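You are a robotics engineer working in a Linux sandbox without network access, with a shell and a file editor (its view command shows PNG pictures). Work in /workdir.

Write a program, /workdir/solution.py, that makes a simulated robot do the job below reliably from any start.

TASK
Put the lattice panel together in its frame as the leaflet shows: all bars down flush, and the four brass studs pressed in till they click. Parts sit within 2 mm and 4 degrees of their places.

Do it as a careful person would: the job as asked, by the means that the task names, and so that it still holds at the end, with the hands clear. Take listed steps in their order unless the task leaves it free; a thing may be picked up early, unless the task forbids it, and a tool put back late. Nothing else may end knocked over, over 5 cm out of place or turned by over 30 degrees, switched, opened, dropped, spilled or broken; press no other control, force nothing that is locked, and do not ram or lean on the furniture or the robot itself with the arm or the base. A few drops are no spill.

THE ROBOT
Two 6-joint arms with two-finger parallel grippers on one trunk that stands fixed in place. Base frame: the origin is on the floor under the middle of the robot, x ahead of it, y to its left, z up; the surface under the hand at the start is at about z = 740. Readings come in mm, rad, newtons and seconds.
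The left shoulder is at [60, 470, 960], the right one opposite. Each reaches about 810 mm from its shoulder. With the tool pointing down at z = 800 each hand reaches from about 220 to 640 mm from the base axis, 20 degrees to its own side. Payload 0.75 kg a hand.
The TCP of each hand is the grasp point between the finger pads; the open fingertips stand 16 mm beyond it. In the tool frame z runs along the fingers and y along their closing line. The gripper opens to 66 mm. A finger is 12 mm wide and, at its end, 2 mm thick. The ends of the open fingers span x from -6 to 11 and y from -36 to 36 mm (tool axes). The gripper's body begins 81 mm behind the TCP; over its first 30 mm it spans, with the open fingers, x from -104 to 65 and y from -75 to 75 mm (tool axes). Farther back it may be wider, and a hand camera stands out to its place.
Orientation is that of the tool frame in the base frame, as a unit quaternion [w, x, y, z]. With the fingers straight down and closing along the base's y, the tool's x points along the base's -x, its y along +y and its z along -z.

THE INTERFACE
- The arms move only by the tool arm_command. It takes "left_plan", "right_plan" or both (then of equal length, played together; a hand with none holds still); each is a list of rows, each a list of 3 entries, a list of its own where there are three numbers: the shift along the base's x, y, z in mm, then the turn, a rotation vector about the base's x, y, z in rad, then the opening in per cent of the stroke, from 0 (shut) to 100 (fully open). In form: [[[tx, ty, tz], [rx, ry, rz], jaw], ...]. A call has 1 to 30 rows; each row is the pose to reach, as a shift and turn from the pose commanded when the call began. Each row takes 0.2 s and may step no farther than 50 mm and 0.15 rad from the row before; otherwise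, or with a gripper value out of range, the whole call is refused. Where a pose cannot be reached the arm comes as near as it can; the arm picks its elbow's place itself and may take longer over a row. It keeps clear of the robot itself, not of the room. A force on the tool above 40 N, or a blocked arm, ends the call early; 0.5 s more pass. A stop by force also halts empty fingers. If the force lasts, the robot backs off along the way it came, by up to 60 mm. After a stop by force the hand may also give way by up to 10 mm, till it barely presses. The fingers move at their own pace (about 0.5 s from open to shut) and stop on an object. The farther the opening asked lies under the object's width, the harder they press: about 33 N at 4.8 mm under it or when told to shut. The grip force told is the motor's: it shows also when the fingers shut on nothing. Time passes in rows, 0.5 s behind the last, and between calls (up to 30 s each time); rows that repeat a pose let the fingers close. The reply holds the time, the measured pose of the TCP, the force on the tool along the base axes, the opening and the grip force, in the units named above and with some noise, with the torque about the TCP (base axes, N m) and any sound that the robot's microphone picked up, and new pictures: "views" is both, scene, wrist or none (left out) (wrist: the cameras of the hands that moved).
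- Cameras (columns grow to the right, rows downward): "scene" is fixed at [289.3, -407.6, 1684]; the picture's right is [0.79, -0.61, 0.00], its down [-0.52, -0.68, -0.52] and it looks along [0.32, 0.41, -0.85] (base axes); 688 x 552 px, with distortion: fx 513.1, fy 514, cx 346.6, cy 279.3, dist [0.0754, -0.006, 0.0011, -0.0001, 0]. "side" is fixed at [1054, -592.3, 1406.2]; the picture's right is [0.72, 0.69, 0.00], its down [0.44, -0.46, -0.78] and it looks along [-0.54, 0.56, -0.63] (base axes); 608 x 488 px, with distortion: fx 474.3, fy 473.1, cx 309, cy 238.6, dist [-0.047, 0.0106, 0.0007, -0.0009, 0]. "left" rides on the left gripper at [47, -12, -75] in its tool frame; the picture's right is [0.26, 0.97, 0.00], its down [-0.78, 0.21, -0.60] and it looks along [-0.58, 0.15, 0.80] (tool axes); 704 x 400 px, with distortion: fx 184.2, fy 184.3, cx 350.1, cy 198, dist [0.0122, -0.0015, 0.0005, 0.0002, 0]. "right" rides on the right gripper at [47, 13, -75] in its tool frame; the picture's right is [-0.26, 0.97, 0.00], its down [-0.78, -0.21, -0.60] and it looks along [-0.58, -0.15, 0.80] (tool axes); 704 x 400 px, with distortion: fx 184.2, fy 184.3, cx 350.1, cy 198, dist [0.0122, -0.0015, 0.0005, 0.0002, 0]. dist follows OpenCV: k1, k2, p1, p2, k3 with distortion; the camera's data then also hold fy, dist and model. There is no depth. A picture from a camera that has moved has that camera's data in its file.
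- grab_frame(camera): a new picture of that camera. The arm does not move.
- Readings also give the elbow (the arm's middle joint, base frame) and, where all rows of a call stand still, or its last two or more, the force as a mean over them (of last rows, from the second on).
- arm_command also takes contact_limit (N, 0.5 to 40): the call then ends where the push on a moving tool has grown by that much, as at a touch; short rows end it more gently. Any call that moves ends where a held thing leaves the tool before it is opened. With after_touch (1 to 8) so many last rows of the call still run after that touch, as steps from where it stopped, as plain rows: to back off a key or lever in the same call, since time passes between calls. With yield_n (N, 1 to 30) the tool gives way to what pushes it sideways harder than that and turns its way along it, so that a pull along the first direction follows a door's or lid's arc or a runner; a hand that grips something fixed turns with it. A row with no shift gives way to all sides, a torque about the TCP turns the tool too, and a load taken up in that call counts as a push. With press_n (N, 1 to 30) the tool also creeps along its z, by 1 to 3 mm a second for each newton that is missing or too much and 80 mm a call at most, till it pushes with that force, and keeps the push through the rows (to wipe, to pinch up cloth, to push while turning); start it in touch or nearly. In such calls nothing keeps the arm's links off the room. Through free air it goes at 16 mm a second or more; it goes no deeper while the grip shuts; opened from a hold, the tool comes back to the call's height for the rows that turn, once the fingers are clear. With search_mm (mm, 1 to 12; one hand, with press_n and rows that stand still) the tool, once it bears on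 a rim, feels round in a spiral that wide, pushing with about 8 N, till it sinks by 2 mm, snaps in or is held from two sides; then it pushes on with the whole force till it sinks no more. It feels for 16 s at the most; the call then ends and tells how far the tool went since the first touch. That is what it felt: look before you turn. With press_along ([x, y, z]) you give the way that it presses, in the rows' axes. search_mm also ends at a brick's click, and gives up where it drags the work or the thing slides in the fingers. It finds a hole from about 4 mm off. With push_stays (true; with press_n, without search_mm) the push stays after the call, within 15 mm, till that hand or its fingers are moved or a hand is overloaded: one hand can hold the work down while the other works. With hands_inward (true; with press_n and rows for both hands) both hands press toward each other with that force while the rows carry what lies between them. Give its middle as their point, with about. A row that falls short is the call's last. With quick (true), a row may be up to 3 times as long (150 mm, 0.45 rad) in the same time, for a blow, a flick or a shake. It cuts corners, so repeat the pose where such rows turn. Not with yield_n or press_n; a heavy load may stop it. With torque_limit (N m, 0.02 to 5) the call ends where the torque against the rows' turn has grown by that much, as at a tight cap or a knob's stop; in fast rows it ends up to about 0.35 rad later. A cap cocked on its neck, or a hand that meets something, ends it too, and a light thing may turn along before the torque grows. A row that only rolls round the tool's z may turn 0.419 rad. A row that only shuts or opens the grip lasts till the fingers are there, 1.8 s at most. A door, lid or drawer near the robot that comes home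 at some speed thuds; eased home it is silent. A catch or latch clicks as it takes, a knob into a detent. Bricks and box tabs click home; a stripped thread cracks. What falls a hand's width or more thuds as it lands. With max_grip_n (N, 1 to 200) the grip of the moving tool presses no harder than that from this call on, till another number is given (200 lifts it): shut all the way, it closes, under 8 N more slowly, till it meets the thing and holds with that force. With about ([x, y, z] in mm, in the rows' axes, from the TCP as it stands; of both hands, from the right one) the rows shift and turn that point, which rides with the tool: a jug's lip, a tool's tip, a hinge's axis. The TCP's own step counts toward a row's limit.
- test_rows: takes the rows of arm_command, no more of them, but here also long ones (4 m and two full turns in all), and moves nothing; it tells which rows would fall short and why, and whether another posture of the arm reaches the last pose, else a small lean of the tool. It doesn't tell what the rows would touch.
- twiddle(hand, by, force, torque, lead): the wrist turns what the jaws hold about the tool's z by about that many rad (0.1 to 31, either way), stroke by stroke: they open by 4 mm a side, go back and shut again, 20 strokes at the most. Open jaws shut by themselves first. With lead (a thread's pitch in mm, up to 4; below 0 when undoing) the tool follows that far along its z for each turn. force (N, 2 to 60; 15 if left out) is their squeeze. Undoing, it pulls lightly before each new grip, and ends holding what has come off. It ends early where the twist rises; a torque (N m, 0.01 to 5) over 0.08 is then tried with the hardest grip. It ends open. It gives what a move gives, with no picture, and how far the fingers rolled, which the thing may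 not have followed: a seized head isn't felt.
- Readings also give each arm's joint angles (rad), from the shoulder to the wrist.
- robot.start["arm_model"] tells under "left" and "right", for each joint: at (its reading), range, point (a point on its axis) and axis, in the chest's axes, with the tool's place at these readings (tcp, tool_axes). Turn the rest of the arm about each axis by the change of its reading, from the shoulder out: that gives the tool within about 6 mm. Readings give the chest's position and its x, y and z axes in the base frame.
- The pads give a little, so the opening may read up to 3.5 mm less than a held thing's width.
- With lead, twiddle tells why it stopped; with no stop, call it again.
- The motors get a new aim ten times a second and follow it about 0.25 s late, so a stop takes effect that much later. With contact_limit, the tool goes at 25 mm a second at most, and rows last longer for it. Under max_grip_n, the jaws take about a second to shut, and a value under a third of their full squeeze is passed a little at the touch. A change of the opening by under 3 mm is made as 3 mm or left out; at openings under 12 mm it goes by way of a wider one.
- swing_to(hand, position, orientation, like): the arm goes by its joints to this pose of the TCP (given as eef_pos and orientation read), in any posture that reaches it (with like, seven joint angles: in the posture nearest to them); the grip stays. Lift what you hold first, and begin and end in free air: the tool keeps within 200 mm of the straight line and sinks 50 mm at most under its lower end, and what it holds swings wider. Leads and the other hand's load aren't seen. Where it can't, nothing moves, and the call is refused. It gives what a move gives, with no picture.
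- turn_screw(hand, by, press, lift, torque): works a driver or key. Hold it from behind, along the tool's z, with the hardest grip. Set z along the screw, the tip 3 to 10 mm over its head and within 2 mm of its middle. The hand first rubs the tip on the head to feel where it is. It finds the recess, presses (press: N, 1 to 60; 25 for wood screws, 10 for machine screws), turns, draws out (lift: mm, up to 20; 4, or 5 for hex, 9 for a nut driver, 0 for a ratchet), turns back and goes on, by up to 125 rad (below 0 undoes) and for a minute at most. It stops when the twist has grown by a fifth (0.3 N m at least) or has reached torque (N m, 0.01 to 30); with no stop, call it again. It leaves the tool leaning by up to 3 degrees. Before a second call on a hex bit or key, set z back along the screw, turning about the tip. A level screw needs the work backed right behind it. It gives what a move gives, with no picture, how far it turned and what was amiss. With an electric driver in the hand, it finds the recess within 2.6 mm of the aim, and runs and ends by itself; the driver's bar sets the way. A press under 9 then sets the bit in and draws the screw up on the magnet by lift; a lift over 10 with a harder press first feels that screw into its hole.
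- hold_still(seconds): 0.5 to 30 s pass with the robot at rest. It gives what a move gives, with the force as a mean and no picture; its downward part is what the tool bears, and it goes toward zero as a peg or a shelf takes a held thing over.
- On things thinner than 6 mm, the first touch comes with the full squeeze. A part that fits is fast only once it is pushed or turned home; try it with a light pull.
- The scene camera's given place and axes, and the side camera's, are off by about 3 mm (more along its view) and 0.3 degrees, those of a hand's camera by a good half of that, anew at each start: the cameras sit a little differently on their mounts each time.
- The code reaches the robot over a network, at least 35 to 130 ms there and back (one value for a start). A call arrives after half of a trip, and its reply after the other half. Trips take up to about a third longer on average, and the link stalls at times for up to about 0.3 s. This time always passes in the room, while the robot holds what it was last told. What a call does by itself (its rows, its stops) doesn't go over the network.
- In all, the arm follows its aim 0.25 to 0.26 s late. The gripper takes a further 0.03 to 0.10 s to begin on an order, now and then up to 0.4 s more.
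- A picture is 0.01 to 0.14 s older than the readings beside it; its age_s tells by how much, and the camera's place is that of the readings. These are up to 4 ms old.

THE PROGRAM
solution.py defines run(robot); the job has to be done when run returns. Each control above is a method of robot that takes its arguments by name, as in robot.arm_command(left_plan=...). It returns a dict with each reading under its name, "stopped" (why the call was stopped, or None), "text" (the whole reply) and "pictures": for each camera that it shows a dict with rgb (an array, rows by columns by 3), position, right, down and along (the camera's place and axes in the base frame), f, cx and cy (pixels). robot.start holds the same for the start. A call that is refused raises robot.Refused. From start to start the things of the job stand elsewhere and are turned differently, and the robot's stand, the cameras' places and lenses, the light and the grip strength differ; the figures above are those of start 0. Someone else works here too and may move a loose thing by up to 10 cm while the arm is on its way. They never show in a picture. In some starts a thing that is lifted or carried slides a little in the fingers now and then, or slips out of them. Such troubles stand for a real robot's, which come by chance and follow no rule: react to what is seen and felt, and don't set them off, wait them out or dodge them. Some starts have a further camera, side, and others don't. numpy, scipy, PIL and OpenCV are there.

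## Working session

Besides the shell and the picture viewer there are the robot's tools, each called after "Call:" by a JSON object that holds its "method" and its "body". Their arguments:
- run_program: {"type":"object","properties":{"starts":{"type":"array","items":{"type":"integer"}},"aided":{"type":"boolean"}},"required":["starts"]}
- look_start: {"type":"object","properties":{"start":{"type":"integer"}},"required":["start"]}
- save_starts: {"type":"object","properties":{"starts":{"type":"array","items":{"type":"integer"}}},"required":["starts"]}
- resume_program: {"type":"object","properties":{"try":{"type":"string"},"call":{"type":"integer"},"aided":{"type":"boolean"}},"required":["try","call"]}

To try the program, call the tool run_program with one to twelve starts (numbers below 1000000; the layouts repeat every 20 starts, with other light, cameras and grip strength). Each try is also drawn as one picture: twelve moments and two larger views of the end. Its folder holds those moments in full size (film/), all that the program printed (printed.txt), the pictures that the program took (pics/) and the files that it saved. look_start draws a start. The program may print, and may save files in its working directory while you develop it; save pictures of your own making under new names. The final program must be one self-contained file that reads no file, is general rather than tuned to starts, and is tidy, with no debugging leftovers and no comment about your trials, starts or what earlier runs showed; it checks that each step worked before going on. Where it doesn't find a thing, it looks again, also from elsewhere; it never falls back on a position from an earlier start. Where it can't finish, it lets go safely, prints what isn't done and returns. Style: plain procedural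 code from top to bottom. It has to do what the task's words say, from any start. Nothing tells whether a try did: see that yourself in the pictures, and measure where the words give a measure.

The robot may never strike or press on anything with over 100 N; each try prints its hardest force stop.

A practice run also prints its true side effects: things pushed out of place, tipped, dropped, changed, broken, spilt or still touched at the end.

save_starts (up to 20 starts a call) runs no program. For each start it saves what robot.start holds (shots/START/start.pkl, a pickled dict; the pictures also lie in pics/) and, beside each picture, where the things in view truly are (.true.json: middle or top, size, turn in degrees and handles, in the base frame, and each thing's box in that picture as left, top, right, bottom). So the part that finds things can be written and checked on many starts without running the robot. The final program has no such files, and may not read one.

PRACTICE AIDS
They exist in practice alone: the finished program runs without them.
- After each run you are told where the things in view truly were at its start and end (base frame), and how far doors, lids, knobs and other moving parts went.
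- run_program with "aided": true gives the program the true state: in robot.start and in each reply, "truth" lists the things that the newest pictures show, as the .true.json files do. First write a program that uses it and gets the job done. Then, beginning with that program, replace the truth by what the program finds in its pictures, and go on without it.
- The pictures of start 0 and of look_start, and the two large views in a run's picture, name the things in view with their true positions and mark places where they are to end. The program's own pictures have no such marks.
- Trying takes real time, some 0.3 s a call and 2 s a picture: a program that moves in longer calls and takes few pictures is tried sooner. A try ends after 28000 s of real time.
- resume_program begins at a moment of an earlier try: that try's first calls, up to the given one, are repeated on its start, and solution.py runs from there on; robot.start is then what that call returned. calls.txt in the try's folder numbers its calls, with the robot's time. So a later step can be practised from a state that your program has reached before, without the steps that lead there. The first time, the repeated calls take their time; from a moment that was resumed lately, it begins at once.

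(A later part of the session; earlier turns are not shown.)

```bash
cd /workdir; cat src/30_arms.py src/40_look.py src/50_plan.py
```

```text
# ---------------------------------------------------------------- the arms

STROKE = 66.0
TOUCH = np.zeros(3)             # the force of a move that may end against something
TIP = 17.0                      # from the TCP to the fingertips
FRICTION = np.array([5.0, 16.0, 8.5, 3.0, 2.5, 5.0]) * 1e-3    # how far an aim must lead its joint to move it
SAG = np.array([0.0, 4.6, 2.8, 8.0, 7.0, 0.0]) * 1e-5         # rad for each mm of lever
STIFFNESS = np.array([43.0, 265.0, 227.0, 10.4, 37.0, 10.4]) * 1e3     # N mm for each rad

# Likely errors of the readings: of each joint, then (shift and turn) of the shoulder's place, of the
# camera on its mount, and what is left over at one spot. An arm's "errors" are learnt from its pictures.
ERROR_SIZES = np.r_[0.02, 0.012, 0.015, 0.05, 0.015, 0.05, 10.0, 10.0, 4.0, np.repeat([0.006, 2.0, 0.004, 0.5, 0.0025], 3)]


def arm_of(robot, hand):
    model, chest = robot.start["arm_model"][hand], np.array(robot.start["chest position"])
    used = np.flatnonzero(np.any(model["axis"], axis=1))
    axes = np.array(model["axis"])[used]
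    arm = {"robot": robot, "hand": hand, "used": used,
           "at": np.array(model["at"])[used], "range": np.array(model["range"])[used],
           "axes": axes / np.linalg.norm(axes, axis=1)[:, None], "points": np.array(model["point"])[used] + chest,
           "tool": pose_of(model["tcp"] + chest, Rotation.from_matrix(np.transpose(model["tool_axes"])).as_matrix()),
           "good looks": 0, "clicks": 0, "opening": STROKE, "lag": np.zeros(6), "errors": np.zeros(24), "doubt": np.diag(ERROR_SIZES ** 2)}
    arm["forearm"] = length(arm["tool"][:3, 3] - arm["points"][4])
    take_reading(arm, robot.start)
    arm["mount"] = inverse(arm["read"]) @ camera_of(robot.start["pictures"][hand])["pose"]
    return arm


def forward(arm, joints):
    """The tool's pose by the arm's model, and each joint's axis and place."""
    pose, axes, places = np.eye(4), np.zeros((6, 3)), np.zeros((6, 3))
    for i, spin in enumerate(turn(arm["axes"] * (joints - arm["at"])[:, None])):
        point = arm["points"][i]
        axes[i], places[i] = pose[:3, :3] @ arm["axes"][i], apply(pose, point)
        pose = pose @ pose_of(point - spin @ point, spin)
    return pose @ arm["tool"], axes, places


def jacobian_of(arm, joints):
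    pose, axes, places = forward(arm, joints)
    return pose, np.vstack([np.cross(axes, pose[:3, 3] - places).T, axes.T])


def carried(offset):
    """Turns a nudge about one point into the same nudge about a point that lies offset from it."""
    matrix = np.eye(6)
    matrix[:3, 3:] = np.cross(np.eye(3), offset).T
    return matrix


def drift(arm, pose):
    return carried(pose[:3, 3] - arm["points"][1]) @ arm["errors"][6:12] + arm["errors"][18:]


def tool_pose(arm, joints=None):
    """Where the tool truly is at these readings (or at the latest)."""
    pose = forward(arm, (arm["joints"] if joints is None else joints) + arm["errors"][:6])[0]
    return nudged(pose, drift(arm, pose))


def solve(arm, goal):
    """The readings at which the tool is truly at the goal, elbow up; None if it is out of reach."""
    pose = nudged(goal, -drift(arm, goal))
    shoulder, elbow, wrist = arm["points"][[1, 2, 4]]
    upper, lower = length(elbow - shoulder), length(wrist - elbow)
    ray = pose[:3, 3] - pose[:3, 2] * arm["forearm"] - shoulder
    if not 200 < length(ray) < upper + lower - 2:
        return None
    joints = arm["at"].copy()
    for sign, span in ((-1, wrist - shoulder), (1, ray)):
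        reach = length(span)
        rise = np.arcsin(span[2] / reach) + np.arccos((upper ** 2 + reach ** 2 - lower ** 2) / (2 * upper * reach))
        bend = np.arccos((reach ** 2 - upper ** 2 - lower ** 2) / (2 * upper * lower))
        joints[:3] += sign * np.array([np.arctan2(span[1], span[0]) * arm["axes"][0, 2], -rise, bend])
    joints[3:] = 0
    rest = forward(arm, joints)[0][:3, :3].T @ pose[:3, :3]
    joints[3:] = np.arctan2(rest[1, 2], rest[0, 2]), np.arccos(rest[2, 2].clip(-1, 1)), np.arctan2(rest[2, 1], -rest[2, 0])
    joints[[3, 5]] *= arm["axes"][0, 2]
    reached, jacobian = jacobian_of(arm, joints)
    joints += np.linalg.solve(jacobian.T @ jacobian + 1e-4 * np.eye(6), jacobian.T @ difference(pose, reached)) - arm["errors"][:6]
    inside = np.all((joints > arm["range"][:, 0] + 0.04) & (joints < arm["range"][:, 1] - 0.04))
    return joints if inside else None


def sag(arm, joints):
    """How far each joint comes to rest beyond its aim."""
    pose, axes, places = forward(arm, joints)
    weight_at = 0.75 * places[4] + 0.25 * pose[:3, 3]
    return -SAG * np.cross(axes, weight_at - places)[:, 2] + arm["lag"]


def effort(arm, joints, force):
    """How far the aims must lie beyond the joints for the fingertips to push with this force."""
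    pose, axes, places = forward(arm, joints)
    return np.cross(axes, apply(pose, UP * TIP) - places) @ force / STIFFNESS


def take_reading(arm, reply):
    w, x, y, z = reply[arm["hand"] + "_orientation"]
    arm["read"] = pose_of(reply[arm["hand"] + "_eef_pos"], Rotation.from_quat([x, y, z, w]).as_matrix())
    joints = np.array(reply[arm["hand"] + "_joint angles"])[arm["used"]]
    pose, jacobian = jacobian_of(arm, joints)
    weights = np.array([3.0, 3.0, 3.0, 800.0, 800.0, 800.0])
    jacobian = jacobian * weights[:, None]
    arm["joints"] = joints + np.linalg.solve(jacobian.T @ jacobian + 1e6 * np.eye(6), jacobian.T @ (weights * difference(arm["read"], pose)))
    arm["gap"], arm["force"] = reply[arm["hand"] + "_opening"], np.array(reply[arm["hand"] + "_contact_force"])


def take_control(arm):
    """Give the arm an aim that is known, where it stands: rows are told from the last aim."""
    arm["aim"] = arm["joints"] - sag(arm, arm["joints"])
    pose, like = forward(arm, arm["aim"])[0], np.zeros(7)
    like[arm["used"]] = arm["aim"]
    x, y, z, w = Rotation.from_matrix(pose[:3, :3]).as_quat()
    with suppress(arm["robot"].Refused):
        take_reading(arm, arm["robot"].swing_to(hand=arm["hand"], position=pose[:3, 3].tolist(), orientation=[w, x, y, z], like=like.tolist()))


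def rows_between(arm, start, goal, speed):
    """Joint angles on the way from start to goal, no more than one row's step apart."""
    marks = [forward(arm, start + (goal - start) * share)[0] for share in (0, 0.5, 1)]
    step = 2 * np.max([np.abs(difference(a, b)) for a, b in zip(marks, marks[1:])], axis=0)
    count = int(np.ceil(max(length(step[:3]) / speed, length(step[3:]) / (0.003 * max(speed, 36)), 0.01)))
    return list(start + (goal - start) * np.arange(1, count + 1)[:, None] / count)


def send(arm, aims, opening=None):
    """Play joint aims, one a row. Tells whether they were played to the end."""
    aims = sum((rows_between(arm, a, b, 47) for a, b in zip([arm["aim"]] + aims, aims)), [])
    arm["opening"] = arm["opening"] if opening is None else opening
    for first in range(0, len(aims), 30):
        start, part = forward(arm, arm["aim"])[0], aims[first:first + 30]
        steps = [difference(forward(arm, aim)[0], start) for aim in part]
        rows = [[step[:3].tolist(), step[3:].tolist(), 100 * arm["opening"] / STROKE] for step in steps]
        try:
            reply = arm["robot"].arm_command(**{arm["hand"] + "_plan": rows})
        except arm["robot"].Refused:
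            return False
        take_reading(arm, reply)
        arm["aim"] = part[-1].copy()
        arm["clicks"] += any(word in str(reply.get("heard")) for word in ("snap", "click"))
        if reply["stopped"]:
            take_control(arm)
            return False
    return True


def drive(arm, path, speed=36.0, opening=None, force=None):
    """Take the joints along a path, leading each by its friction, and end with that lead taken off.

    A force is given where something may be touched. Moves in free air teach the arm its lag.
    """
    aims, here, lead = [], arm["joints"], np.zeros(6)
    push = 0 if force is None else effort(arm, path[-1], force)
    for goal in path:
        lead = (lead + 4 * (goal - here)).clip(-FRICTION, FRICTION)
        aims += [joints - sag(arm, joints) + lead + push for joints in rows_between(arm, here, goal, speed)]
        here = goal
    played = send(arm, aims + [aims[-1], here - sag(arm, here) + push], opening)
    if played and force is None:
        arm["lag"] += 0.15 * (arm["joints"] - here).clip(-0.01, 0.01)
    return played


def path_between(arm, start, goal):
    """Joint angles that take the wrist along a straight line while the tool turns evenly; None if there are none."""
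    wrists = [pose[:3, 3] - pose[:3, 2] * arm["forearm"] for pose in (start, goal)]
    spin = difference(goal, start)[3:]
    count = int(np.ceil(max(length(wrists[1] - wrists[0]) / 70, length(spin) / 0.22, 0.01)))
    path = []
    for share in np.arange(1, count + 1) / count:
        axes = turn(spin * share) @ start[:3, :3]
        path.append(solve(arm, pose_of(wrists[0] + (wrists[1] - wrists[0]) * share + axes[:, 2] * arm["forearm"], axes)))
        if path[-1] is None:
            return None
    return path


def path_through(arm, goals):
    path = [arm["joints"]]
    for start, goal in zip([tool_pose(arm)] + goals, goals):
        leg = path_between(arm, start, goal)
        if leg is None:
            return None
        path += leg
    return path[1:] if np.abs(np.diff(path, axis=0)).max() < 1.2 else None


def move(arm, *goals, **options):
    path = path_through(arm, list(goals))
    return path is not None and drive(arm, path, **options)


def settle(arm, goal, place, limits, reach=0.0, **options):
    """Bring the tool to its goal, till the points reach away from place along its x are within limits along its axes."""
    ends, joints = apply(place, [[reach, 0, 0], [-reach, 0, 0]]), solve(arm, goal)
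    for tries_left in range(5, -1, -1):
        miss = (apply(tool_pose(arm) @ inverse(goal), ends) - ends) @ place[:3, :3]
        if np.all(np.abs(miss) < limits) or joints is None or not tries_left:
            return np.all(np.abs(miss) < 2 * np.array(limits))
        drive(arm, [joints], **options)


def grip(arm, opening):
    return send(arm, [arm["aim"]] * 2, opening)


# ---------------------------------------------------------------- looking

def spread_in(axes, sizes):
    return (np.kron(np.eye(2), axes) * sizes)[:, np.flatnonzero(sizes)]


LYING_STUD = spread_in(np.eye(3), (3, 3, 0, 0, 0, 0.25))


def spread_of(thing):
    """The ways in which a thing may lie off its believed pose."""
    if thing["kind"] == "stud" and not upright(thing["pose"]):
        return LYING_STUD
    sizes = {"loose": (3, 3, 3, 0, 0.02, 0.015) if perched(thing) else (3, 3, 0, 0, 0, 0.015), "home": (0.4, 0.4, 0, 0, 0, 0.002)}
    return spread_in(turn(UP * yaw_of(thing["pose"])), sizes.get(thing["state"], np.zeros(6)))


def look(arm, things):
    """Take a picture with the arm's camera; learn from it where the arm and the things in view are."""
    camera = camera_of(arm["robot"].grab_frame(camera=arm["hand"])["pictures"][arm["hand"]])
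    errors, doubt = arm["errors"], arm["doubt"]
    errors[18:], doubt[18:], doubt[:, 18:] = 0, 0, 0
    doubt[18:, 18:] = np.diag(ERROR_SIZES[18:] ** 2)
    tool = tool_pose(arm)
    camera["pose"] = expected = tool @ nudged(arm["mount"], errors[12:18])
    hide_fingers(camera, tool, arm["gap"])
    at_camera = carried(expected[:3, 3] - tool[:3, 3])
    effect = np.hstack([at_camera @ jacobian_of(arm, arm["joints"] + errors[:6])[1], carried(expected[:3, 3] - arm["points"][1]),
                        np.kron(np.eye(2), tool[:3, :3]), at_camera])
    prior = effect @ doubt @ effect.T
    spread = np.linalg.cholesky(prior)
    for thing in things:
        thing.update(spread=spread_of(thing), unsure=thing["state"] == "held", seen=0, match=0.0)
        if thing["unsure"]:
            thing["pose"] = tool @ thing["grip"]
    best = None
    for step in ([np.zeros(6)] if np.trace(prior[3:, 3:]) < 0.012 ** 2 else best_steps(camera, things, camera, spread)):
        trial = dict(camera, pose=nudged(expected, step)), [dict(thing) for thing in things]
        fit(*trial, spread, (10, 7, 5, 3, 2, 2))
        best = trial if best is None or trial[0]["match"] > best[0]["match"] else best
        if best[0]["match"] > 0.6:
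            break
    camera, found = best
    if camera["match"] > 0.45:
        gain = doubt @ effect.T @ np.linalg.inv(prior)
        errors += gain @ difference(camera["pose"], expected)
        doubt += gain @ (camera["doubt"] - prior) @ gain.T
        arm["good looks"] += 1
    else:
        camera["pose"] = expected
    for thing, now in zip(things, found):
        thing.update(seen=now["seen"], match=now["match"])
        if camera["match"] > 0.45 and now["seen"] > 15 and now["match"] > 0.45:
            thing["pose"] = now["pose"]
    return camera


def support(thing):
    """How strongly the last picture spoke for a thing's pose, from 0 to 1."""
    return thing["match"] * thing["seen"] / (thing["seen"] + 20)


def refit(camera, things, thing, guesses, spread, reaches=(7, 5, 3, 2, 2)):
    """A copy of the thing, fitted to the picture from the best of the guessed poses."""
    backdrop = [dict(other, backdrop=True, spread=np.zeros((6, 0))) for other in things if other is not thing]
    trials = [dict(thing, pose=guess, spread=spread, unsure=False) for guess in guesses]
    for trial in trials:
        fit(dict(camera), [trial] + backdrop, np.zeros((6, 0)), reaches)
    return max(trials, key=support)


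def make_sure(camera, things, part):
    """Search round a part's believed pose if the picture did not bear that out. Tells whether it is seen."""
    if part["match"] < 0.5 or camera["match"] <= 0.45:
        spread, alone = 2.5 * spread_of(part), [dict(thing, backdrop=thing is not part) for thing in things]
        steps = best_steps(camera, alone, next(thing for thing in alone if not thing["backdrop"]), spread)
        found = refit(camera, things, part, [nudged(part["pose"], step) for step in steps], spread)
        if found["seen"] > 15 and found["match"] > max(0.5, part["match"] + 0.15):
            part.update(pose=found["pose"], seen=found["seen"], match=found["match"])
    return part["seen"] > 15 and part["match"] > 0.45


# ---------------------------------------------------------------- planning

HALF_LENGTH = {"long": INNER[0] + TENON, "short": INNER[1] + TENON, "stud": 0.0}
HOVER = 55.0                    # how high a part is carried over its place
STAND_EDGE = np.array([170.0, 820.0])   # x and z of the front edge of the robot's stand
RELEASE = 3.0                   # how high over its seat a part is let go


def resting(kind, roll=0):
    """The pose of a part that lies on the table, rolled over by so many degrees."""
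    pose = pose_of([0, 0, 0], turn(X * np.radians(roll)))
    return raised(pose, TABLE_Z - apply(pose, SHAPES[kind]["points"])[:, 2].min())


def upright(pose):
    return pose[2, 2] > 0.9 and abs(pose[2, 1]) < 0.1


def perched(part):
    """Whether a part is a bar that lies on top of something, if only with one end."""
    return part["kind"] in ("long", "short") and part["pose"][2, 3] > TABLE_Z + HEIGHT / 2 + 2


def hand_pose(tip, heading, lean, roll=0.0):
    """The tool with its fingertips at tip; they point down, ahead by lean and to the left by roll."""
    axes = turn(UP * heading) @ turn(X * roll) @ turn(-Y * lean) @ np.diag([-1.0, 1.0, -1.0])
    return pose_of(tip - TIP * axes[:, 2], axes)


def hand_points(opening):
    """Points along the fingers and round the gripper's body, in the tool's axes."""
    share = (np.linspace(0, 1, 18) ** 1.6)[:, None, None]
    finger = (FINGER[0][:4] * (1 - share) + FINGER[0][4:] * share).reshape(-1, 3) + [0, opening / 2, 0]
    return np.vstack([finger, finger * [1, -1, 1], block((-110, -20, 70), (-78, 0, 78), (-78,)), block((65,), (-25, 25), (-63,))])


def outline_points(kind):
    shape = SHAPES[kind]
    low, high = shape["low"].min(0), shape["high"].max(0)
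    return block(np.linspace(low[0], high[0], 2 + int(high[0] / 6)), (low[1], high[1]), (low[2], high[2]))


def axis_points(part, beyond=0):
    half = HALF_LENGTH[part["kind"]] + beyond
    return apply(part["pose"], np.linspace(-X, X, 1 + int(half)) * half)


def clearance(points, things):
    """The least distance from the points to any of the things."""
    least = 50.0
    for thing in things:
        shape, local = SHAPES[thing["kind"]], apply(inverse(thing["pose"]), points)
        local = local[np.all((local > shape["low"].min(0) - least) & (local < shape["high"].max(0) + least), axis=1), None]
        if len(local):
            least = min(least, np.linalg.norm(np.maximum(shape["low"] - local, local - shape["high"]).clip(0), axis=2).min())
    return least


def side_holds(rolls, depth, costs):
    """Holds across a bar at one of its teeth, which cost more or less from the near end to the far one.

    A rolled hand tips the bar over to itself as it shuts.
    """
    holds = []
    for k, heading, lean, roll in product(range(-2, 3), (0, np.pi), np.radians(range(0, 41, 5)), np.radians(rolls)):
        ahead, c, s = np.cos(heading), np.cos(roll), abs(np.sin(roll))
        middle = X * (PITCH * k + ahead * (2.4 + 10 * np.sin(lean)))
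        tip, opening = middle + UP * (HEIGHT / 2 - depth + 7 * np.sin(lean)), 25.0
        take = pose = hand_pose(tip, heading, lean)
        if roll:
            side = Y * ahead * np.sign(roll)
            normal = side * c + UP * s
            lower = middle - side * (WIDTH / 2 + 2) + UP * (HEIGHT / 2 - depth + 2 * s + 7 * np.sin(lean) * c)
            opening = WIDTH / 2 * c + HEIGHT / 2 * s + 3 - lower @ normal
            take = hand_pose(lower + normal * opening / 2, heading, lean, roll)
            pose = hand_pose(tip + UP * 10 * s, heading, lean)
        holds.append({"take": take, "pose": pose, "opening": opening, "width": WIDTH, "across": Y, "pads": X * PITCH * k,
                      "cost": costs[2 + round(k * ahead)] + ((lean - 0.3) / 0.3) ** 2 + (roll / 0.25) ** 2 + 2 * bool(roll)})
    return holds


def tooth_holds():
    """Holds along a long bar, with a finger in the notch on either side of a tooth."""
    holds = []
    for k, heading, lean in product(range(-2, 3), (np.pi / 2, -np.pi / 2), np.radians(range(10, 41, 5))):
        pose = hand_pose(X * PITCH * k + Y * np.sin(heading) * (1 + 7 * np.cos(lean)) + UP * (1.5 + 7 * np.sin(lean)), heading, lean)
        holds.append({"take": pose, "pose": pose, "opening": PITCH - NOTCH + 6, "width": PITCH - NOTCH, "across": X,
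                      "pads": X * PITCH * k + UP * 6, "cost": 3 + 0.4 * k * k + ((lean - 0.3) / 0.3) ** 2})
    return holds


def head_holds():
    """Holds on the head of a stud from all sides. Up to a lean of 60 degrees the fingers leave its underside free."""
    holds = []
    for heading, lean in product(np.radians(range(0, 360, 15)), np.radians([*range(-170, -40, 10), *range(-40, 60, 5), *range(60, 181, 10)])):
        pose = hand_pose(UP * 5, heading, lean) @ pose_of([-2, 0, 4])
        if abs(lean) < 1.1:
            pose = raised(pose, 2 - apply(pose, FINGER[0][:4])[:, 2].min())
        holds.append({"take": pose, "pose": pose, "opening": 2 * HEAD_RADIUS + 9, "width": 2 * HEAD_RADIUS, "across": pose[:3, 1],
                      "pads": UP * 6, "cost": min(((lean - 0.3) / 0.3) ** 2, 5 + abs(lean))})
    return holds


def turning_holds(out):
    """Holds on a tooth of a fallen bar, whose teeth point to out: from all sides, but clear of the bar's back."""
    holds, blade = [], np.linspace(FINGER[0][:4], FINGER[0][4:], 140).reshape(-1, 3) * [1, 0, 1]
    for k, heading, lean, depth in product(range(-2, 3), (np.pi / 2, -np.pi / 2), np.radians(range(-170, 181, 10)), (3, -3)):
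        pose = hand_pose(X * PITCH * k + 6 * out, heading, lean) @ pose_of([-2, 0, depth])
        points = apply(pose, blade)
        if pose[:3, 2] @ out < 0.7:
            pose = pose_of(out * max(0, 1 - (points[np.abs(points[:, 1]) < WIDTH / 2 + 1] @ out).min())) @ pose
            holds.append({"take": pose, "pose": pose, "opening": PITCH - NOTCH + 6, "width": PITCH - NOTCH, "across": X,
                          "pads": X * PITCH * k + 6 * out, "cost": 3 + 0.6 * k * k - 0.4 * depth})
    return holds


def fetching_holds(kind, roll, height):
    """Holds from above on a part that lies rolled over, with the fingertips this high over the table."""
    holds, rest = [], resting(kind, roll)
    sides, steps = apply(rest, SHAPES[kind]["points"])[:, 1], range(-2, 3) if HALF_LENGTH[kind] else [0]
    for k, heading, lean in product(steps, (0, np.pi), np.radians((10, 25, 35, 45))):
        tip = [PITCH * k + np.cos(heading) * (2.4 + 7 * np.sin(lean)), (sides.min() + sides.max()) / 2, TABLE_Z + height + 7 * np.sin(lean)]
        pose = inverse(rest) @ hand_pose(tip, heading, lean)
        holds.append({"take": pose, "pose": pose, "opening": np.ptp(sides) + 10, "width": np.ptp(sides), "across": rest[1, :3],
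                      "pads": X * PITCH * k, "cost": (4 if HALF_LENGTH[kind] else 12) + 0.6 * k * k + ((lean - 0.3) / 0.3) ** 2})
    return holds


HOLDS = {"long": side_holds([0], 21, (1, 0.3, 0, 1.3, 3)) + tooth_holds(), "short": side_holds([0], 17, (0, 3, 3, 4, 5)), "stud": head_holds()}
ROUGH_HOLDS = {kind: side_holds([-35, -25, -15, 0, 15, 25, 35], 21, (1, 0.3, 0, 1.3, 3)) * (kind != "stud") for kind in HOLDS}
FALLEN_HOLDS = {kind: turning_holds(out) + fetching_holds(kind, 90, 3) + fetching_holds(kind, 180, 11) for kind, out in (("long", UP), ("short", -UP))}
FALLEN_HOLDS["stud"] = HOLDS["stud"] + fetching_holds("stud", STUD_TILT, 1.5)

# How far rolled over a fallen part is let go on the table, in degrees, and what that costs. It then tips on by itself.
TUMBLES = {"long": {10: 20, 20: 22, 90: 50, 105: 53, 135: 55, 180: 80}, "stud": {STUD_TILT: 20, 90: 35, 105: 45, 180: 80}}
TUMBLES["short"] = TUMBLES["long"]


def strain(arm, tool, things, opening):
    """What it costs to work at this pose of the tool: little when it is well in reach and clear of the things."""
    shoulder = arm["points"][1] + arm["errors"][6:9]
    stretch = max(length(tool[:3, 3] + UP * rise - tool[:3, 2] * arm["forearm"] - shoulder) for rise in (0, HOVER))
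    joints = solve(arm, tool) if stretch < 592 else None
    if joints is None or joints[4] < 0.3 or abs(joints[5]) > 2.6:
        return np.inf
    points = apply(tool, hand_points(opening))
    room = min(clearance(points, things), 5 * (points[:, 2].min() - TABLE_Z))
    return np.inf if room < 0.5 else (max(0, stretch - 567) / 7) ** 2 + max(0, 5 - room) + 6 * max(0, 0.6 - joints[4]) + 0.1 * joints[5] ** 2


def best_carry(arms, things, part, places, holds):
    """The cheapest way for one hand to take the part to one of the places: (cost, arm, hold, place)."""
    others = [thing for thing in things if thing is not part]
    best, least = (np.inf, None, None, None), min([np.inf] + [extra for extra, _ in places])
    for hold, arm in product(sorted(holds, key=lambda hold: hold["cost"]), arms):
        if hold["cost"] + least < best[0]:
            cost = hold["cost"] + strain(arm, part["pose"] @ hold["take"], others, hold["opening"])
            for extra, place in places:
                if cost + extra < best[0]:
                    total = cost + extra + strain(arm, raised(place, RELEASE) @ hold["pose"], others, hold["width"] + 7)
                    best = (total, arm, hold, place) if total < best[0] else best
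    return best


def turned_ways(kind, place, cost=0.0):
    """All the ways round that a part may lie at a place, each with a cost."""
    return [(cost, nudged(place, np.r_[0, 0, 0, UP * yaw])) for yaw in np.radians(range(0, 360, 15 if kind == "stud" else 180))]


def slots_of(frame, kind):
    """The seats of this kind of part; those of the short bars from the middle outward."""
    if kind == "long":
        return [frame @ pose_of(Y * y) for y in LONG_PLACES]
    if kind == "short":
        return [frame @ flat_pose(x, 0, 0, np.pi / 2) for x in SHORT_PLACES[[3, 2, 1, 0, 4, 5]]]
    return [frame @ pose_of(corner) for corner in block(*[(half, -half) for half in INNER + RAIL / 2], (HEIGHT / 2,))]


def table_places(things, part, roll=0):
    """Free places on the table between the robot and the frame, for a part that is rolled over by so many degrees."""
    ground, others = raised(things[0]["pose"], -things[0]["pose"][2, 3]), [thing for thing in things if thing is not part]
    places = [ground @ pose_of([x, -INNER[1] - RAIL - gap, 0]) @ resting(part["kind"], roll) for gap in (55, 90, 125, 160) for x in (0, 50, -50, 100)]
    return [place for place in places if clearance(apply(place, outline_points(part["kind"])), others) > 22][:10 if roll else 4]


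def relay_places(things, part):
    """Free places to stand a part on its way: a stud in a hole, a bar on the table."""
    others = [thing for thing in things[1:] if thing is not part]
    holes = [hole for hole in slots_of(things[0]["pose"], "stud") if clearance(apply(hole, [UP * HEAD_HEIGHT / 2]), others) > 5]
    return holes if part["kind"] == "stud" else table_places(things, part)


def plan_carry(arms, things, part, slot):
    """The next carry on a part's way to its slot: (cost, arm, hold, place, last).

    It goes straight there or to a relay; a fallen part may first have to be turned over on the table.
    """
    kind, others = part["kind"], [thing for thing in things if thing is not part]
    best = (np.inf, None, None, None, False)
    if kind == "stud" or upright(part["pose"]):
        best = best_carry(arms, things, part, turned_ways(kind, slot), HOLDS[kind]) + (True,)
        onward = []
        for place in relay_places(things, part) if best[0] > 9 else []:
            cost = best_carry(arms, others, {"pose": place}, turned_ways(kind, slot), HOLDS[kind])[0]
            onward += turned_ways(kind, place, 6 + cost)
        relay = best_carry(arms, things, part, onward, HOLDS[kind] + ROUGH_HOLDS[kind]) + (False,)
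        best = relay if relay[0] < best[0] else best
    if best[0] > 30 and not upright(part["pose"]):
        onward = [way for roll, cost in TUMBLES[kind].items() for rank, place in enumerate(table_places(things, part, roll))
                  for way in turned_ways(kind, place, cost + 0.3 * rank)]
        tumble = best_carry(arms, things, part, onward, FALLEN_HOLDS[kind]) + (False,)
        best = tumble if tumble[0] < best[0] else best
    return best


def withdrawn(arm, tool, rise, back):
    toward = (arm["points"][1] - tool[:3, 3]) * [1, 0.5, 0]
    return pose_of(tool[:3, 3] + UP * rise + toward * back / length(toward), tool[:3, :3])


def oversteps(things, points):
    """How far points lie too low over the parts, too near the robot's stand, and too far behind the frame, where the leaflet leans."""
    _, y, z = apply(inverse(things[0]["pose"]), points).T if things else np.zeros((3, 1))
    return np.array([TABLE_Z + HOVER - 10 - points[:, 2].min(), (STAND_EDGE - points[:, [0, 2]]).min(1).max() + 25,
                     (y - 0.35 * z).max() - INNER[1] - RAIL - 8])


def drawn_back(things, tool, points):
    """The tool shifted straight toward the robot till these points of it lie in front of the leaflet; None if they do."""
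    too_far = oversteps(things, apply(tool, points))[2]
    return pose_of(-too_far * things[0]["pose"][:3, 1]) @ tool if too_far > 3 else None


def travel(arm, things, goal, opening=None):
    """Go to a pose over the table by a way on which the hand and its load stay clear. Tells whether it got there.

    Beside the leaflet it doesn't swing, but goes straight in and out.
    """
    load = [apply(thing["grip"], outline_points(thing["kind"])) for thing in things if thing["state"] == "held"]
    points = np.vstack([hand_points(STROKE)] + load)
    too_low = oversteps(things, apply(tool_pose(arm), points))[0]
    if too_low > 2:
        move(arm, raised(tool_pose(arm), too_low + 8), speed=15)
    way_out, way_in = drawn_back(things, tool_pose(arm), points), drawn_back(things, goal, points)
    if way_out is not None and not move(arm, way_out, speed=20):
        return False
    ends = tool_pose(arm), goal if way_in is None else way_in
    allowed = np.max([oversteps(things, apply(pose, points)) for pose in ends], axis=0).clip(0) + 3
    for rise, back in ((0, 0), (0, 50), (25, 15), (25, 80), (55, 40), (55, 130), (90, 90), (90, 200), (150, 150)):
        vias = [solve(arm, withdrawn(arm, pose, rise, back)) for pose in ends] if rise or back else []
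        path = [joints for joints in vias if joints is not None] + [solve(arm, ends[1])]
        if path[-1] is not None:
            way = np.vstack([np.linspace(a, b, 14) for a, b in zip([arm["joints"]] + path, path)])
            if all(np.all(oversteps(things, apply(tool_pose(arm, joints), points)) < allowed) for joints in way):
                return drive(arm, path, opening=opening) and (way_in is None or move(arm, goal, speed=20))
    return False


def park(arm, things):
    """Fold the arm away over the stand, where it hides the least of the table."""
    shoulder = arm["points"][1]
    heading = -np.sign(shoulder[1]) * np.radians(60)
    rest = hand_pose(np.r_[shoulder[:2], STAND_EDGE[1] + 90] + turn(UP * heading) @ X * 190, heading, 0.0)
    return length(difference(tool_pose(arm), rest)[:3]) < 40 or travel(arm, things, rest)
```

```bash
cd /workdir; cat src/55_find.py src/60_bars.py
```

```text
# ---------------------------------------------------------------- finding things

CELL = 2.0
AREA = np.dstack(np.meshgrid(np.arange(170, 900, CELL), np.arange(-600, 640, CELL)))    # the table within reach
COUNTS = {"long": len(LONG_PLACES), "short": len(SHORT_PLACES), "stud": len(HOLDER_PLACES)}
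TOP_TONES = {"frame": (-0.2, 0.48), "long": (0.15, 0.7), "short": (0.55, 0.38)}
ON_TABLE = spread_in(np.eye(3), (3, 3, 0, 0, 0, 0.03))


def brass_of(camera):
    """The pixels that show brass, which is yellower than any of the woods, or a highlight on it."""
    red, green, blue = camera["image"].transpose(2, 0, 1)
    yellow = green - blue - 0.6 * (red - green).clip(0) > 0.068 * (red + green + blue + 0.3)
    highlight = (green > camera["glare"][1] * 0.93) & (cv2.dilate(yellow.astype(np.uint8), np.ones((7, 7))) > 0)
    return ((yellow | highlight) & ~camera["hidden"]).astype(np.float32)


def likeness(camera, kind, level):
    """For each cell of the area: how much the picture shows the colour of this kind at that level."""
    pixels = project(camera, apply(inverse(camera["pose"]), np.dstack([AREA, np.full(AREA.shape[:2], level)])))
    if kind == "stud":
        like = sample(brass_of(camera), pixels)
    else:
        like = np.exp(-0.5 * (((tone(sample(camera["image"], pixels)) - TOP_TONES[kind]) / 0.22) ** 2).sum(2))
    return (like * in_view(camera, pixels)).astype(np.float32)


def top_view(kind, poses):
    """The level of some parts' tops, and weights that count for these tops and against a band round them."""
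    reach = int(max(np.abs(apply(pose, SHAPES[kind]["points"])[:, :2]).sum(1).max() for pose in poses) / CELL) + 7
    cells, depth = CELL * np.arange(-reach, reach + 1), 12 if kind == "stud" else 2
    far = cast(UP * (TABLE_Z + 1e4), block(cells, cells, (-1e4,)), [{"kind": kind, "pose": pose} for pose in poses])[0]
    heights = 1e4 * (1 - far).reshape(len(cells), -1).T
    top = (heights > heights.max() - depth).astype(np.float32)
    band = cv2.dilate(top, np.ones((11, 11), np.uint8)) - cv2.dilate(top, np.ones((5, 5), np.uint8))
    return TABLE_Z + heights.max() - depth / 3, top / top.sum() - 1.8 * band / band.sum()


def sightings(camera, kind, poses, count):
    """Shifts and turns on the table that bring these parts to where the picture looks most like them: (score, pose)."""
    level, weights = top_view(kind, poses)
    like, middle = likeness(camera, kind, level), (len(weights) - 1) / 2
    best, yaws = np.zeros_like(like), np.zeros_like(like)
    for yaw in np.arange(0, 180 if abs(poses[0][2, 2]) > 0.9 else 360, 2.5):
        turned = cv2.warpAffine(weights, cv2.getRotationMatrix2D((middle, middle), -yaw, 1), weights.shape)
        score = cv2.filter2D(like, -1, turned, borderType=cv2.BORDER_CONSTANT)
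        yaws[score > best], best = yaw, np.maximum(best, score)
    peaks = np.argwhere((best > 0.25) & (best == cv2.dilate(best, np.ones((9, 9), np.uint8))))
    peaks = sorted(map(tuple, peaks), key=lambda peak: -best[peak])[:count]
    return [(best[peak], flat_pose(*AREA[peak], 0, np.radians(yaws[peak]))) for peak in peaks]


def missing(things, kind):
    return COUNTS[kind] - sum(thing["kind"] == kind for thing in things)


def find_frame(camera, things):
    """Put the frame first among the things, its y pointing away from the robot."""
    for _, place in sightings(camera, "frame", [resting("frame")], 3):
        pose = place @ resting("frame") @ flat_pose(0, 0, 0, np.pi * (place[0, 1] < 0))
        frame = refit(camera, [], {"kind": "frame", "state": "fixed"}, [pose], ON_TABLE)
        if frame["match"] > 0.45:
            return things.append(frame)


def find_holder(camera, things):
    """Find the holder by the row of studs that stand in it."""
    top = pose_of(UP * (TABLE_Z + HOLDER_HEIGHT))
    row = [top @ pose_of(X * x) for x in HOLDER_PLACES]
    for score, place in sightings(camera, "stud", row, 1):
        guesses = [nudged(place @ top, np.r_[shift, 0, 0, 0]) for shift in block((-7, 0, 7), (-7, 0, 7), (0,))]
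        holder = refit(camera, things, {"kind": "holder", "state": "loose"}, guesses, ON_TABLE, (3, 2, 2))
        if score > 0.45 and holder["match"] > 0.45:
            things += [holder] + [{"kind": "stud", "state": "loose", "pose": holder["pose"] @ pose_of(X * x)} for x in HOLDER_PLACES]


def ray_at(camera, ray, level):
    return camera["pose"][:3, 3] + ray * (level - camera["pose"][2, 3]) / ray[2]


def ground_under(things, points):
    """The level of the highest surface at each of the points."""
    eye = points.mean(0) + UP * 1e5
    return eye[2] + cast(eye, points - eye, things)[0] * (points[:, 2] - eye[2])


def come_to_rest(camera, things, kind, pose):
    """The pose of a bar that the camera sees as this level one, if it lies on the things and has tipped as far as it can."""
    over_ground = pose[2, 3] - apply(pose, outline_points(kind))[:, 2].min()
    ends, shares, slopes = axis_points({"kind": kind, "pose": pose}, -4)[[0, -1]], np.linspace(-1, 1, 100), np.arange(-40, 41)
    for _ in range(2):
        middles = (ground_under(things, np.linspace(*ends, len(shares))) - np.outer(slopes, shares)).max(1)
        levels = middles.min() + over_ground + slopes[middles.argmin()] * shares[[0, -1]]
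        ends = np.array([ray_at(camera, end - camera["pose"][:3, 3], level) for end, level in zip(ends, levels)])
    way = (ends[1] - ends[0]) / length(ends[1] - ends[0])
    return pose_of(ends.mean(0), turn(np.cross(pose[:3, 0], way)) @ pose[:3, :3])


def find_bars(camera, things, kind):
    """Add the bars that are not known yet: upright on the table, unless another way to lie suits clearly better."""
    alike, camera = [thing for thing in things if thing["kind"] == kind], dict(camera, hidden=camera["hidden"].copy())
    for bar in alike:
        hide(camera, apply(bar["pose"], outline_points(kind)), 0)
    guesses = []
    for roll, rise in product((0, 90, 180), (0, HEIGHT / 2, HEIGHT)):
        level = raised(resting(kind, roll), rise)
        for _, place in sightings(camera, kind, [level], 8 if rise else 14):
            rest = come_to_rest(camera, things, kind, place @ level)
            guesses += [rest] * bool(abs(rest[2, 3] - level[2, 3]) < 8)
            for slot in slots_of(things[0]["pose"], kind):
                if roll == rise == 0 and length(difference(place, slot)[:2]) < 12 and abs(place[:3, 0] @ slot[:3, 1]) < 0.06:
                    guesses += [slanted(slot, HALF_LENGTH[kind], heights) for heights in product((0, HEIGHT / 2), repeat=2)]
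    bars = [refit(camera, things, {"kind": kind, "state": "loose"}, [guess], ON_TABLE, (3, 2, 2)) for guess in guesses]
    for bar in sorted(bars, key=lambda bar: -support(bar) - 0.05 * upright(bar["pose"]) + 0.03 * perched(bar)):
        if missing(things, kind) and bar["match"] > 0.55 and bar["seen"] > 25 and not any(same_bar(camera, bar, other) for other in alike):
            things.append(bar)
            alike.append(bar)


def same_bar(camera, bar, other):
    """Whether the camera sees much of a bar where it sees the other."""
    eye = camera["pose"][:3, 3]
    return np.mean(cast(eye, axis_points(bar) - eye, [other])[1] == 0) > 0.3


def find_all(camera, things):
    """Add whatever the picture shows of the frame, the holder and the bars that are not known yet."""
    if not things:
        find_frame(camera, things)
    if things and not any(thing["kind"] == "holder" for thing in things):
        find_holder(camera, things)
    for kind in ("short", "long"):
        if things and missing(things, kind):
            find_bars(camera, things, kind)


def off_ray(camera, ray, pose):
    """How far the head of a stud at this pose is from a ray of the camera."""
    return length(np.cross(apply(pose, UP * HEAD_HEIGHT / 2) - camera["pose"][:3, 3], ray)) / length(ray)


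def across_ray(camera, ray):
    """Two steps across the ray that each move it by a millimetre near the table."""
    return np.linalg.svd(ray[None])[2][1:] * ray[2] / (TABLE_Z + 15 - camera["pose"][2, 3])


def stray_brass(camera, things):
    """Rays to the brass patches of a stud's size that no known stud accounts for, the fullest first."""
    lens, found = np.vstack([np.c_[np.diag(camera["focal"]), camera["centre"]], UP]), []
    patches = cv2.morphologyEx(brass_of(camera).astype(np.uint8), cv2.MORPH_OPEN, np.ones((3, 3)))
    for outline in cv2.findContours(patches, cv2.RETR_EXTERNAL, cv2.CHAIN_APPROX_NONE)[0]:
        rays = cv2.convertPointsToHomogeneous(cv2.undistortPoints(outline.astype(float), lens, np.array(camera["dist"])))[:, 0]
        rays = rays @ camera["pose"][:3, :3].T / np.linalg.norm(rays, axis=1)[:, None]
        ray = (rays.min(0) + rays.max(0)) / 2
        spot = ray_at(camera, ray, TABLE_Z + 15)[:2]
        narrow, wide = sorted(cv2.minAreaRect((rays @ np.linalg.pinv(across_ray(camera, ray))).astype(np.float32))[1])
        known = any(thing["kind"] == "stud" and off_ray(camera, ray, thing["pose"]) < 14 for thing in things)
        if ray[2] < 0 and 7 < narrow and wide < 45 and np.all((spot > AREA[0, 0]) & (spot < AREA[-1, -1])) and not known:
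            found.append((-narrow, tuple(ray)))
    return [np.array(ray) for _, ray in sorted(found)]


def stud_guesses(camera, things, ray):
    """The ways a stud may lie along the ray: on the table or on top of a thing."""
    rests = [flat_pose(0, 0, 0, yaw) @ resting("stud", roll) for roll in (STUD_TILT, 90) for yaw in np.radians(range(0, 360, 20))]
    guesses = []
    for rise in (0, HOLDER_HEIGHT, HEIGHT):
        spot = ray_at(camera, ray, TABLE_Z + rise + HEAD_RADIUS)
        if np.any(np.abs(ground_under(things, spot + block((-5, 0, 5), (-5, 0, 5), (0,))) - TABLE_Z - rise) < 2):
            guesses += [pose_of(np.r_[spot[:2] - 3 * rest[:2, 2], rise]) @ rest for rest in rests + [resting("stud", 180)]]
    return guesses


def brass_cover(camera, things, stud):
    """How well the outline of a stud, which is not among the things, agrees with the brass pixels round it: 0 to 1."""
    eye, steps = camera["pose"][:3, 3], np.arange(-24, 25)
    ray = apply(stud["pose"], UP * HEAD_HEIGHT / 4) - eye
    rays = ray + block(steps, steps, (0,))[:, :2] @ np.linalg.svd(ray[None])[2][1:]
    pixels = project(camera, rays @ camera["pose"][:3, :3])
    both = np.array([cast(eye, rays, [stud] + things)[1] == 0, sample(brass_of(camera), pixels[None])[0]]) * in_view(camera, pixels)
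    return both.min(0).sum() / max(both.max(0).sum(), 1)


def stud_near(camera, things, spot, believed=()):
    """The unknown stud that a close picture shows near the spot, or None. Its outline must cover the brass pixels."""
    rays = [ray for ray in stray_brass(camera, things) if off_ray(camera, ray, pose_of(spot)) < 45]
    if not rays:
        return None
    ray, best = rays[0], (0.62, None)
    holes = slots_of(things[0]["pose"], "stud") + [thing["pose"] @ pose_of(X * x) for thing in things if thing["kind"] == "holder" for x in HOLDER_PLACES]
    guesses = [(0.12, raised(hole, PROUD / 2), spread_in(np.eye(3), (1, 1, 2, 0, 0, 0))) for hole in holes if off_ray(camera, ray, hole) < 8]
    guesses += [(0.03, pose, LYING_STUD) for pose in believed] + [(0, pose, LYING_STUD) for pose in stud_guesses(camera, things, ray)]
    for favour, guess, spread in guesses:
        stud = refit(camera, things, {"kind": "stud", "state": "loose"}, [guess], spread, (5, 3, 2, 2))
        score = favour + brass_cover(camera, things, stud)
        best = (score, stud) if score > best[0] else best
    return best[1]


def viewpoints(arm, things):
    """Poses of the tool from which its camera overlooks the frame and the table on its own side."""
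    side, middle = np.sign(arm["points"][1][1]), things[0]["pose"][:3, 3] if things else [560, 0, TABLE_Z]
    views = ((-120, 110, 130, -30, 10), (-60, 100, 75, -90, 25), (-60, 220, 75, -10, 25), (-150, 330, 170, 0, 10), (-300, 130, 170, -20, 0))
    return [hand_pose(np.add(middle, [x, side * y, z]), side * np.radians(heading), np.radians(lean)) for x, y, z, heading, lean in views]


def make_way(arms, things, busy=None):
    return all([park(arm, things) for arm in arms if arm is not busy])


def displaced(camera, things, thing, beyond=0):
    """Whether the picture shows bare table along the top of a loose bar, or wood beyond its ends."""
    if thing["kind"] not in ("long", "short") or thing["state"] != "loose":
        return False
    eye, points = camera["pose"][:3, 3], axis_points(thing, beyond) + UP * (WIDTH / 2 + 3 * abs(thing["pose"][2, 2]))
    pixels = project(camera, apply(inverse(camera["pose"]), points))
    rgb = sample(camera["image"], pixels[None])[0]
    brightness, redness = tone(rgb).T
    bare = (np.abs(brightness) < 0.35) & (redness < 0.15) & np.all(rgb < camera["glare"], axis=1)
    wrong = np.where(cast(eye, points - eye, things)[1] < 0, (redness > 0.3) & (beyond > 0), bare)
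    return np.sum(wrong & in_view(camera, pixels)) > 6


def search(arms, things, camera):
    """Add the things that the picture shows; where it hints at a stud, look there closely."""
    find_all(camera, things)
    for hint in stray_brass(camera, things)[:3] if any(thing["kind"] == "holder" for thing in things) else []:
        spot = ray_at(camera, hint, TABLE_Z + 15)
        if missing(things, "stud"):
            arm, _ = reach_over(arms, things, [spot + UP * 20, spot + UP * 35 - X * 50], STROKE)
            stud = arm and stud_near(look(arm, things), things, spot)
            things += [stud] if stud else []


def hide_arm(camera, arm):
    tool = tool_pose(arm)
    places = forward(arm, arm["joints"] + arm["errors"][:6])[2] + arm["errors"][6:9]
    for link, radius in ((places[[1, 2]], 65), (places[[2, 4]], 55), (np.array([places[4], apply(tool, -80 * UP)]), 50)):
        hide(camera, np.vstack([end + radius * lathe([(0.5, -0.9), (1, 0), (0.5, 0.9)], 8) for end in link]), 3)
    hide(camera, apply(tool, hand_points(arm["gap"])), 3)


def survey(arms, things):
    """Check the things in the fixed camera's picture, and find those that are not known."""
    make_way(arms, things)
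    camera = camera_of(arms[0]["robot"].grab_frame(camera="scene")["pictures"]["scene"])
    for arm in arms:
        hide_arm(camera, arm)
    things[:] = [thing for thing in things if not displaced(camera, things, thing)]
    search(arms, things, camera)


def look_round(arms, things):
    """Look with the hands' cameras, while things are missing or an arm has not yet learnt its errors."""
    for arm in arms:
        for view in viewpoints(arm, things):
            wanted = arm["good looks"] < 3 or any(missing(things, kind) for kind in COUNTS)
            if wanted and make_way(arms, things, arm) and travel(arm, things, view, STROKE / 2):
                search(arms, things, look(arm, things))


# ---------------------------------------------------------------- taking and setting down

def lift(arm):
    move(arm, raised(tool_pose(arm), 22), speed=12)
    move(arm, raised(tool_pose(arm), HOVER - 22), speed=20)


def holding(arm, part):
    return abs(arm["gap"] - part["hold"]["width"] + 0.9) < 2.5


def forget(things, part):
    things[:] = [thing for thing in things if thing is not part]


def sight(arm, things, part):
    """Look at the part from over it. Tells whether it is there, turned as it was believed to be.

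    A bar that seems to have been moved is doubted, once, for the fixed camera to see where it is.
    """
    believed, camera = part["pose"], look(arm, things)
    if part["kind"] == "stud" and not upright(believed):
        found = stud_near(camera, [thing for thing in things if thing is not part], believed[:3, 3], [part["pose"]])
        part.update(found or {})
    else:
        found = make_sure(camera, things, part)
    if not found:
        forget(things, part)
        return False
    change = difference(part["pose"], believed)
    shifted = part["kind"] != "stud" and length(change[:3]) > 7
    part["doubted"] = not part.get("doubted") and (shifted or displaced(camera, things, part, 40))
    return not part["doubted"] and length(change[3:]) < 0.3


def take(arm, things, part, hold):
    """Pick the part up. Tells whether it is now in the hand."""
    if not (travel(arm, things, raised(part["pose"] @ hold["take"], HOVER), hold["opening"]) and sight(arm, things, part)):
        return False
    place, goal = part["pose"], part["pose"] @ hold["take"]
    above = raised(goal @ pose_of(-8 * UP), 16)
    move(arm, above, speed=25)
    settle(arm, above, place, (3, 1.2, 3))
    move(arm, goal, speed=15)
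    settle(arm, goal, place, (1.2, 1.0, 1.2))
    grip(arm, 0)
    part.update(hold=hold, grip=inverse(tool_pose(arm)) @ goal @ inverse(hold["pose"]))
    if holding(arm, part):
        part["state"] = "held"
    else:
        grip(arm, hold["opening"])
    lift(arm)
    return part["state"] == "held" and holding(arm, part)


def squared(grip, hold):
    """A thing's pose in the tool's axes, once the pads have centred it and turned it flat to themselves."""
    across, pads = grip[:3, :3] @ hold["across"], apply(grip, hold["pads"]) * [1, 0, 1]
    spin = np.cross(across, [0, np.sign(across[1]), 0])
    axes = turn(spin * np.arcsin(length(spin)) / (length(spin) + 1e-12)) @ grip[:3, :3]
    return pose_of(pads - axes @ hold["pads"], axes)


def check_grip(arm, things, part):
    """See how the held part sits in the fingers: it may have slid, and turned between the pads, a stud more freely."""
    camera, others = look(arm, things), [thing for thing in things if thing is not part]
    tool, is_stud = tool_pose(arm), part["kind"] == "stud"
    believed = tool @ squared(part["grip"], part["hold"])
    pads, play = apply(believed, part["hold"]["pads"]), 0.05 if is_stud else 0.035
    aside = np.cross(pads - camera["pose"][:3, 3], tool[:3, 1])
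    spread = carried(believed[:3, 3] - pads) @ spread_in(tool[:3, :3], (1.0, 0.3, 1.0, 0.003, 0.6 * play, 0.003))
    best = (0.5 if is_stud else 0.3, believed)
    for slide, angle in product((-3, 0, 3), play * np.arange(-6, 7)):
        guess = pose_of(slide * aside / length(aside)) @ turned_about(believed, pads, tool[:3, 1] * angle)
        found = refit(camera, things, part, [guess], spread, (2, 2, 2) if is_stud else (4, 3, 2))
        slid = length(apply(found["pose"], part["hold"]["pads"]) - pads)
        turned = length(difference(found["pose"], believed)[3:]) / play
        score = brass_cover(camera, others, found) + 0.1 * found["match"] if is_stud else support(found)
        score -= 0.002 * slid ** 2 + 0.0013 * turned ** 2
        best = (score, found["pose"]) if score > best[0] else best
    part.update(pose=best[1], grip=inverse(tool) @ best[1])


def carry(arm, things, part, place):
    """Bring the held part over the place and see how it sits in the fingers."""
    in_hand = inverse(part["grip"])
    if not (travel(arm, things, raised(place, HOVER) @ in_hand) and holding(arm, part)):
        return False
    move(arm, raised(place, 38) @ in_hand, speed=16)
    check_grip(arm, things, part)
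    return holding(arm, part)


def let_go(arm, part, pose):
    """Open the hand a little and draw it up; out of the notches of a bar that was turned, it first draws back."""
    grip(arm, part["hold"]["width"] + 7)
    if not upright(pose):
        move(arm, tool_pose(arm) @ pose_of(-15 * UP), speed=4, force=TOUCH)
    part.update(state="loose", pose=pose)
    lift(arm)
    return True


def put_down(arm, things, part, place):
    """Set the held part on the table. One that is not upright may tip on, and has to be found again."""
    in_hand = inverse(part["grip"])
    move(arm, raised(place, 12) @ in_hand, speed=20)
    settle(arm, raised(place, 12) @ in_hand, place, (4, 4, 3), HALF_LENGTH[part["kind"]])
    done = move(arm, raised(place, -1) @ in_hand, speed=6, force=TOUCH) and holding(arm, part) and let_go(arm, part, place)
    if done and not upright(place):
        forget(things, part)
    return done


# ---------------------------------------------------------------- the bars

# Heights in a dip: of the leading end at first and once it is in, and of the trailing end meanwhile.
DIPS = {"long": (19, 2, 25), "short": (25, 6, 42)}


def slanted(slot, half, heights, shift=0.0):
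    """A bar over its slot with its two ends (at -half and at half) at these heights, shifted along itself."""
    return slot @ pose_of([shift, 0, np.mean(heights)], turn(Y * np.arcsin((heights[0] - heights[1]) / (2 * half))))


def end_offsets(bar, slot):
    """How far aside of its seat and how high over it the two ends of a bar are."""
    return apply(inverse(slot) @ bar["pose"], np.array([-X, X]) * HALF_LENGTH[bar["kind"]])[:, 1:].T


def rocked(arm, tool, pivot, angle):
    """The tool turned by the wrist alone, so that a point in its axes stays where it is."""
    wrist, pivot = apply(tool, [-UP * arm["forearm"], pivot])
    return turned_about(tool, wrist, (pivot - wrist) * angle / length(pivot - wrist))


def dip(arm, bar, slot, sway):
    """Wiggle one end of the bar into its pocket, slide it against the pocket's back and wiggle the other end in.

    A long bar goes in with the end far from the fingers first; a short one with the near end, so that
    the crossings guide the rest of it one after the other.
    """
    half, far = HALF_LENGTH[bar["kind"]], 1 if bar["hold"]["pads"][0] + 20 * bar["hold"]["pose"][0, 0] < 0 else -1
    end, (first, low, high) = far if bar["kind"] == "long" else -far, DIPS[bar["kind"]]
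    leading, trailing = apply(bar["grip"], np.array([X, -X]) * end * half)
    stairs = list(zip(np.linspace(16, 7, 8), sway * np.array([0, 1, -1, 1, -1, 1, -1, 0])))
    push = 2.5 * end * slot[:3, 0]

    def goal(heights, shift):
        return slanted(slot, half, heights[::-end], end * shift) @ inverse(bar["grip"])

    move(arm, goal((first, high + 3), -4), speed=12)
    settle(arm, goal((first, high + 3), -4), slot, (1.5, 1.2, 2.5), half)
    way = [rocked(arm, goal((height, high), -4), trailing, angle) for height, angle in stairs]
    move(arm, *way, goal((low, high), -4), speed=2.4, force=TOUCH)
    move(arm, goal((low, high), 0), speed=2, force=push)
    shift = np.clip(end * (inverse(slot) @ tool_pose(arm) @ bar["grip"])[0, 3], -2, 2)
    way = [rocked(arm, goal((low + 1, height), shift), leading, angle) for height, angle in stairs]
    move(arm, *way, goal((1, 2), shift), speed=2.4, force=push)
    move(arm, goal((0, 0), shift), speed=2, force=TOUCH)


def seat_bar(arm, things, bar, slot):
    """Lower the held bar into its slot. Tells whether both ends have entered; if not, the bar is lifted clear again."""
    for sway in (0.018, -0.024, 0.028):
        dip(arm, bar, slot, sway)
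        check_grip(arm, things, bar)
        asides, heights = end_offsets(bar, slot)
        if holding(arm, bar) and np.all((heights < 8) | (heights < HEIGHT / 2 - 0.7) & (np.abs(asides) < CHAMFER)):
            return True
        move(arm, raised(tool_pose(arm), 24), speed=12)
        if not holding(arm, bar) or length(difference(bar["grip"], inverse(bar["hold"]["pose"]))[3:]) > 0.1:
            break
    return False


def inspect(arms, things, bar, slot):
    """Look from the side at a bar that lies in or on its slot: the heights of its ends; None if no hand sees it there."""
    half = HALF_LENGTH[bar["kind"]]
    guesses = [slanted(slot, half, heights) for heights in product((0, HEIGHT / 2), repeat=2)]
    for arm in sorted(arms, key=lambda arm: length(difference(tool_pose(arm), slot)[:3])):
        heading = -np.sign(arm["points"][1][1]) * np.radians(50)
        view = hand_pose(slot[:3, 3] + turn(UP * heading) @ [-80, 0, 105], heading, np.radians(35))
        if make_way(arms, things, arm) and travel(arm, things, view):
            found = refit(look(arm, things), things, bar, guesses, spread_in(slot[:3, :3], (0.5, 0.3, 2, 0, 0.015, 0.002)))
            if found["match"] > 0.45:
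                bar["pose"] = found["pose"]
                return end_offsets(bar, slot)[1]
    return None
```

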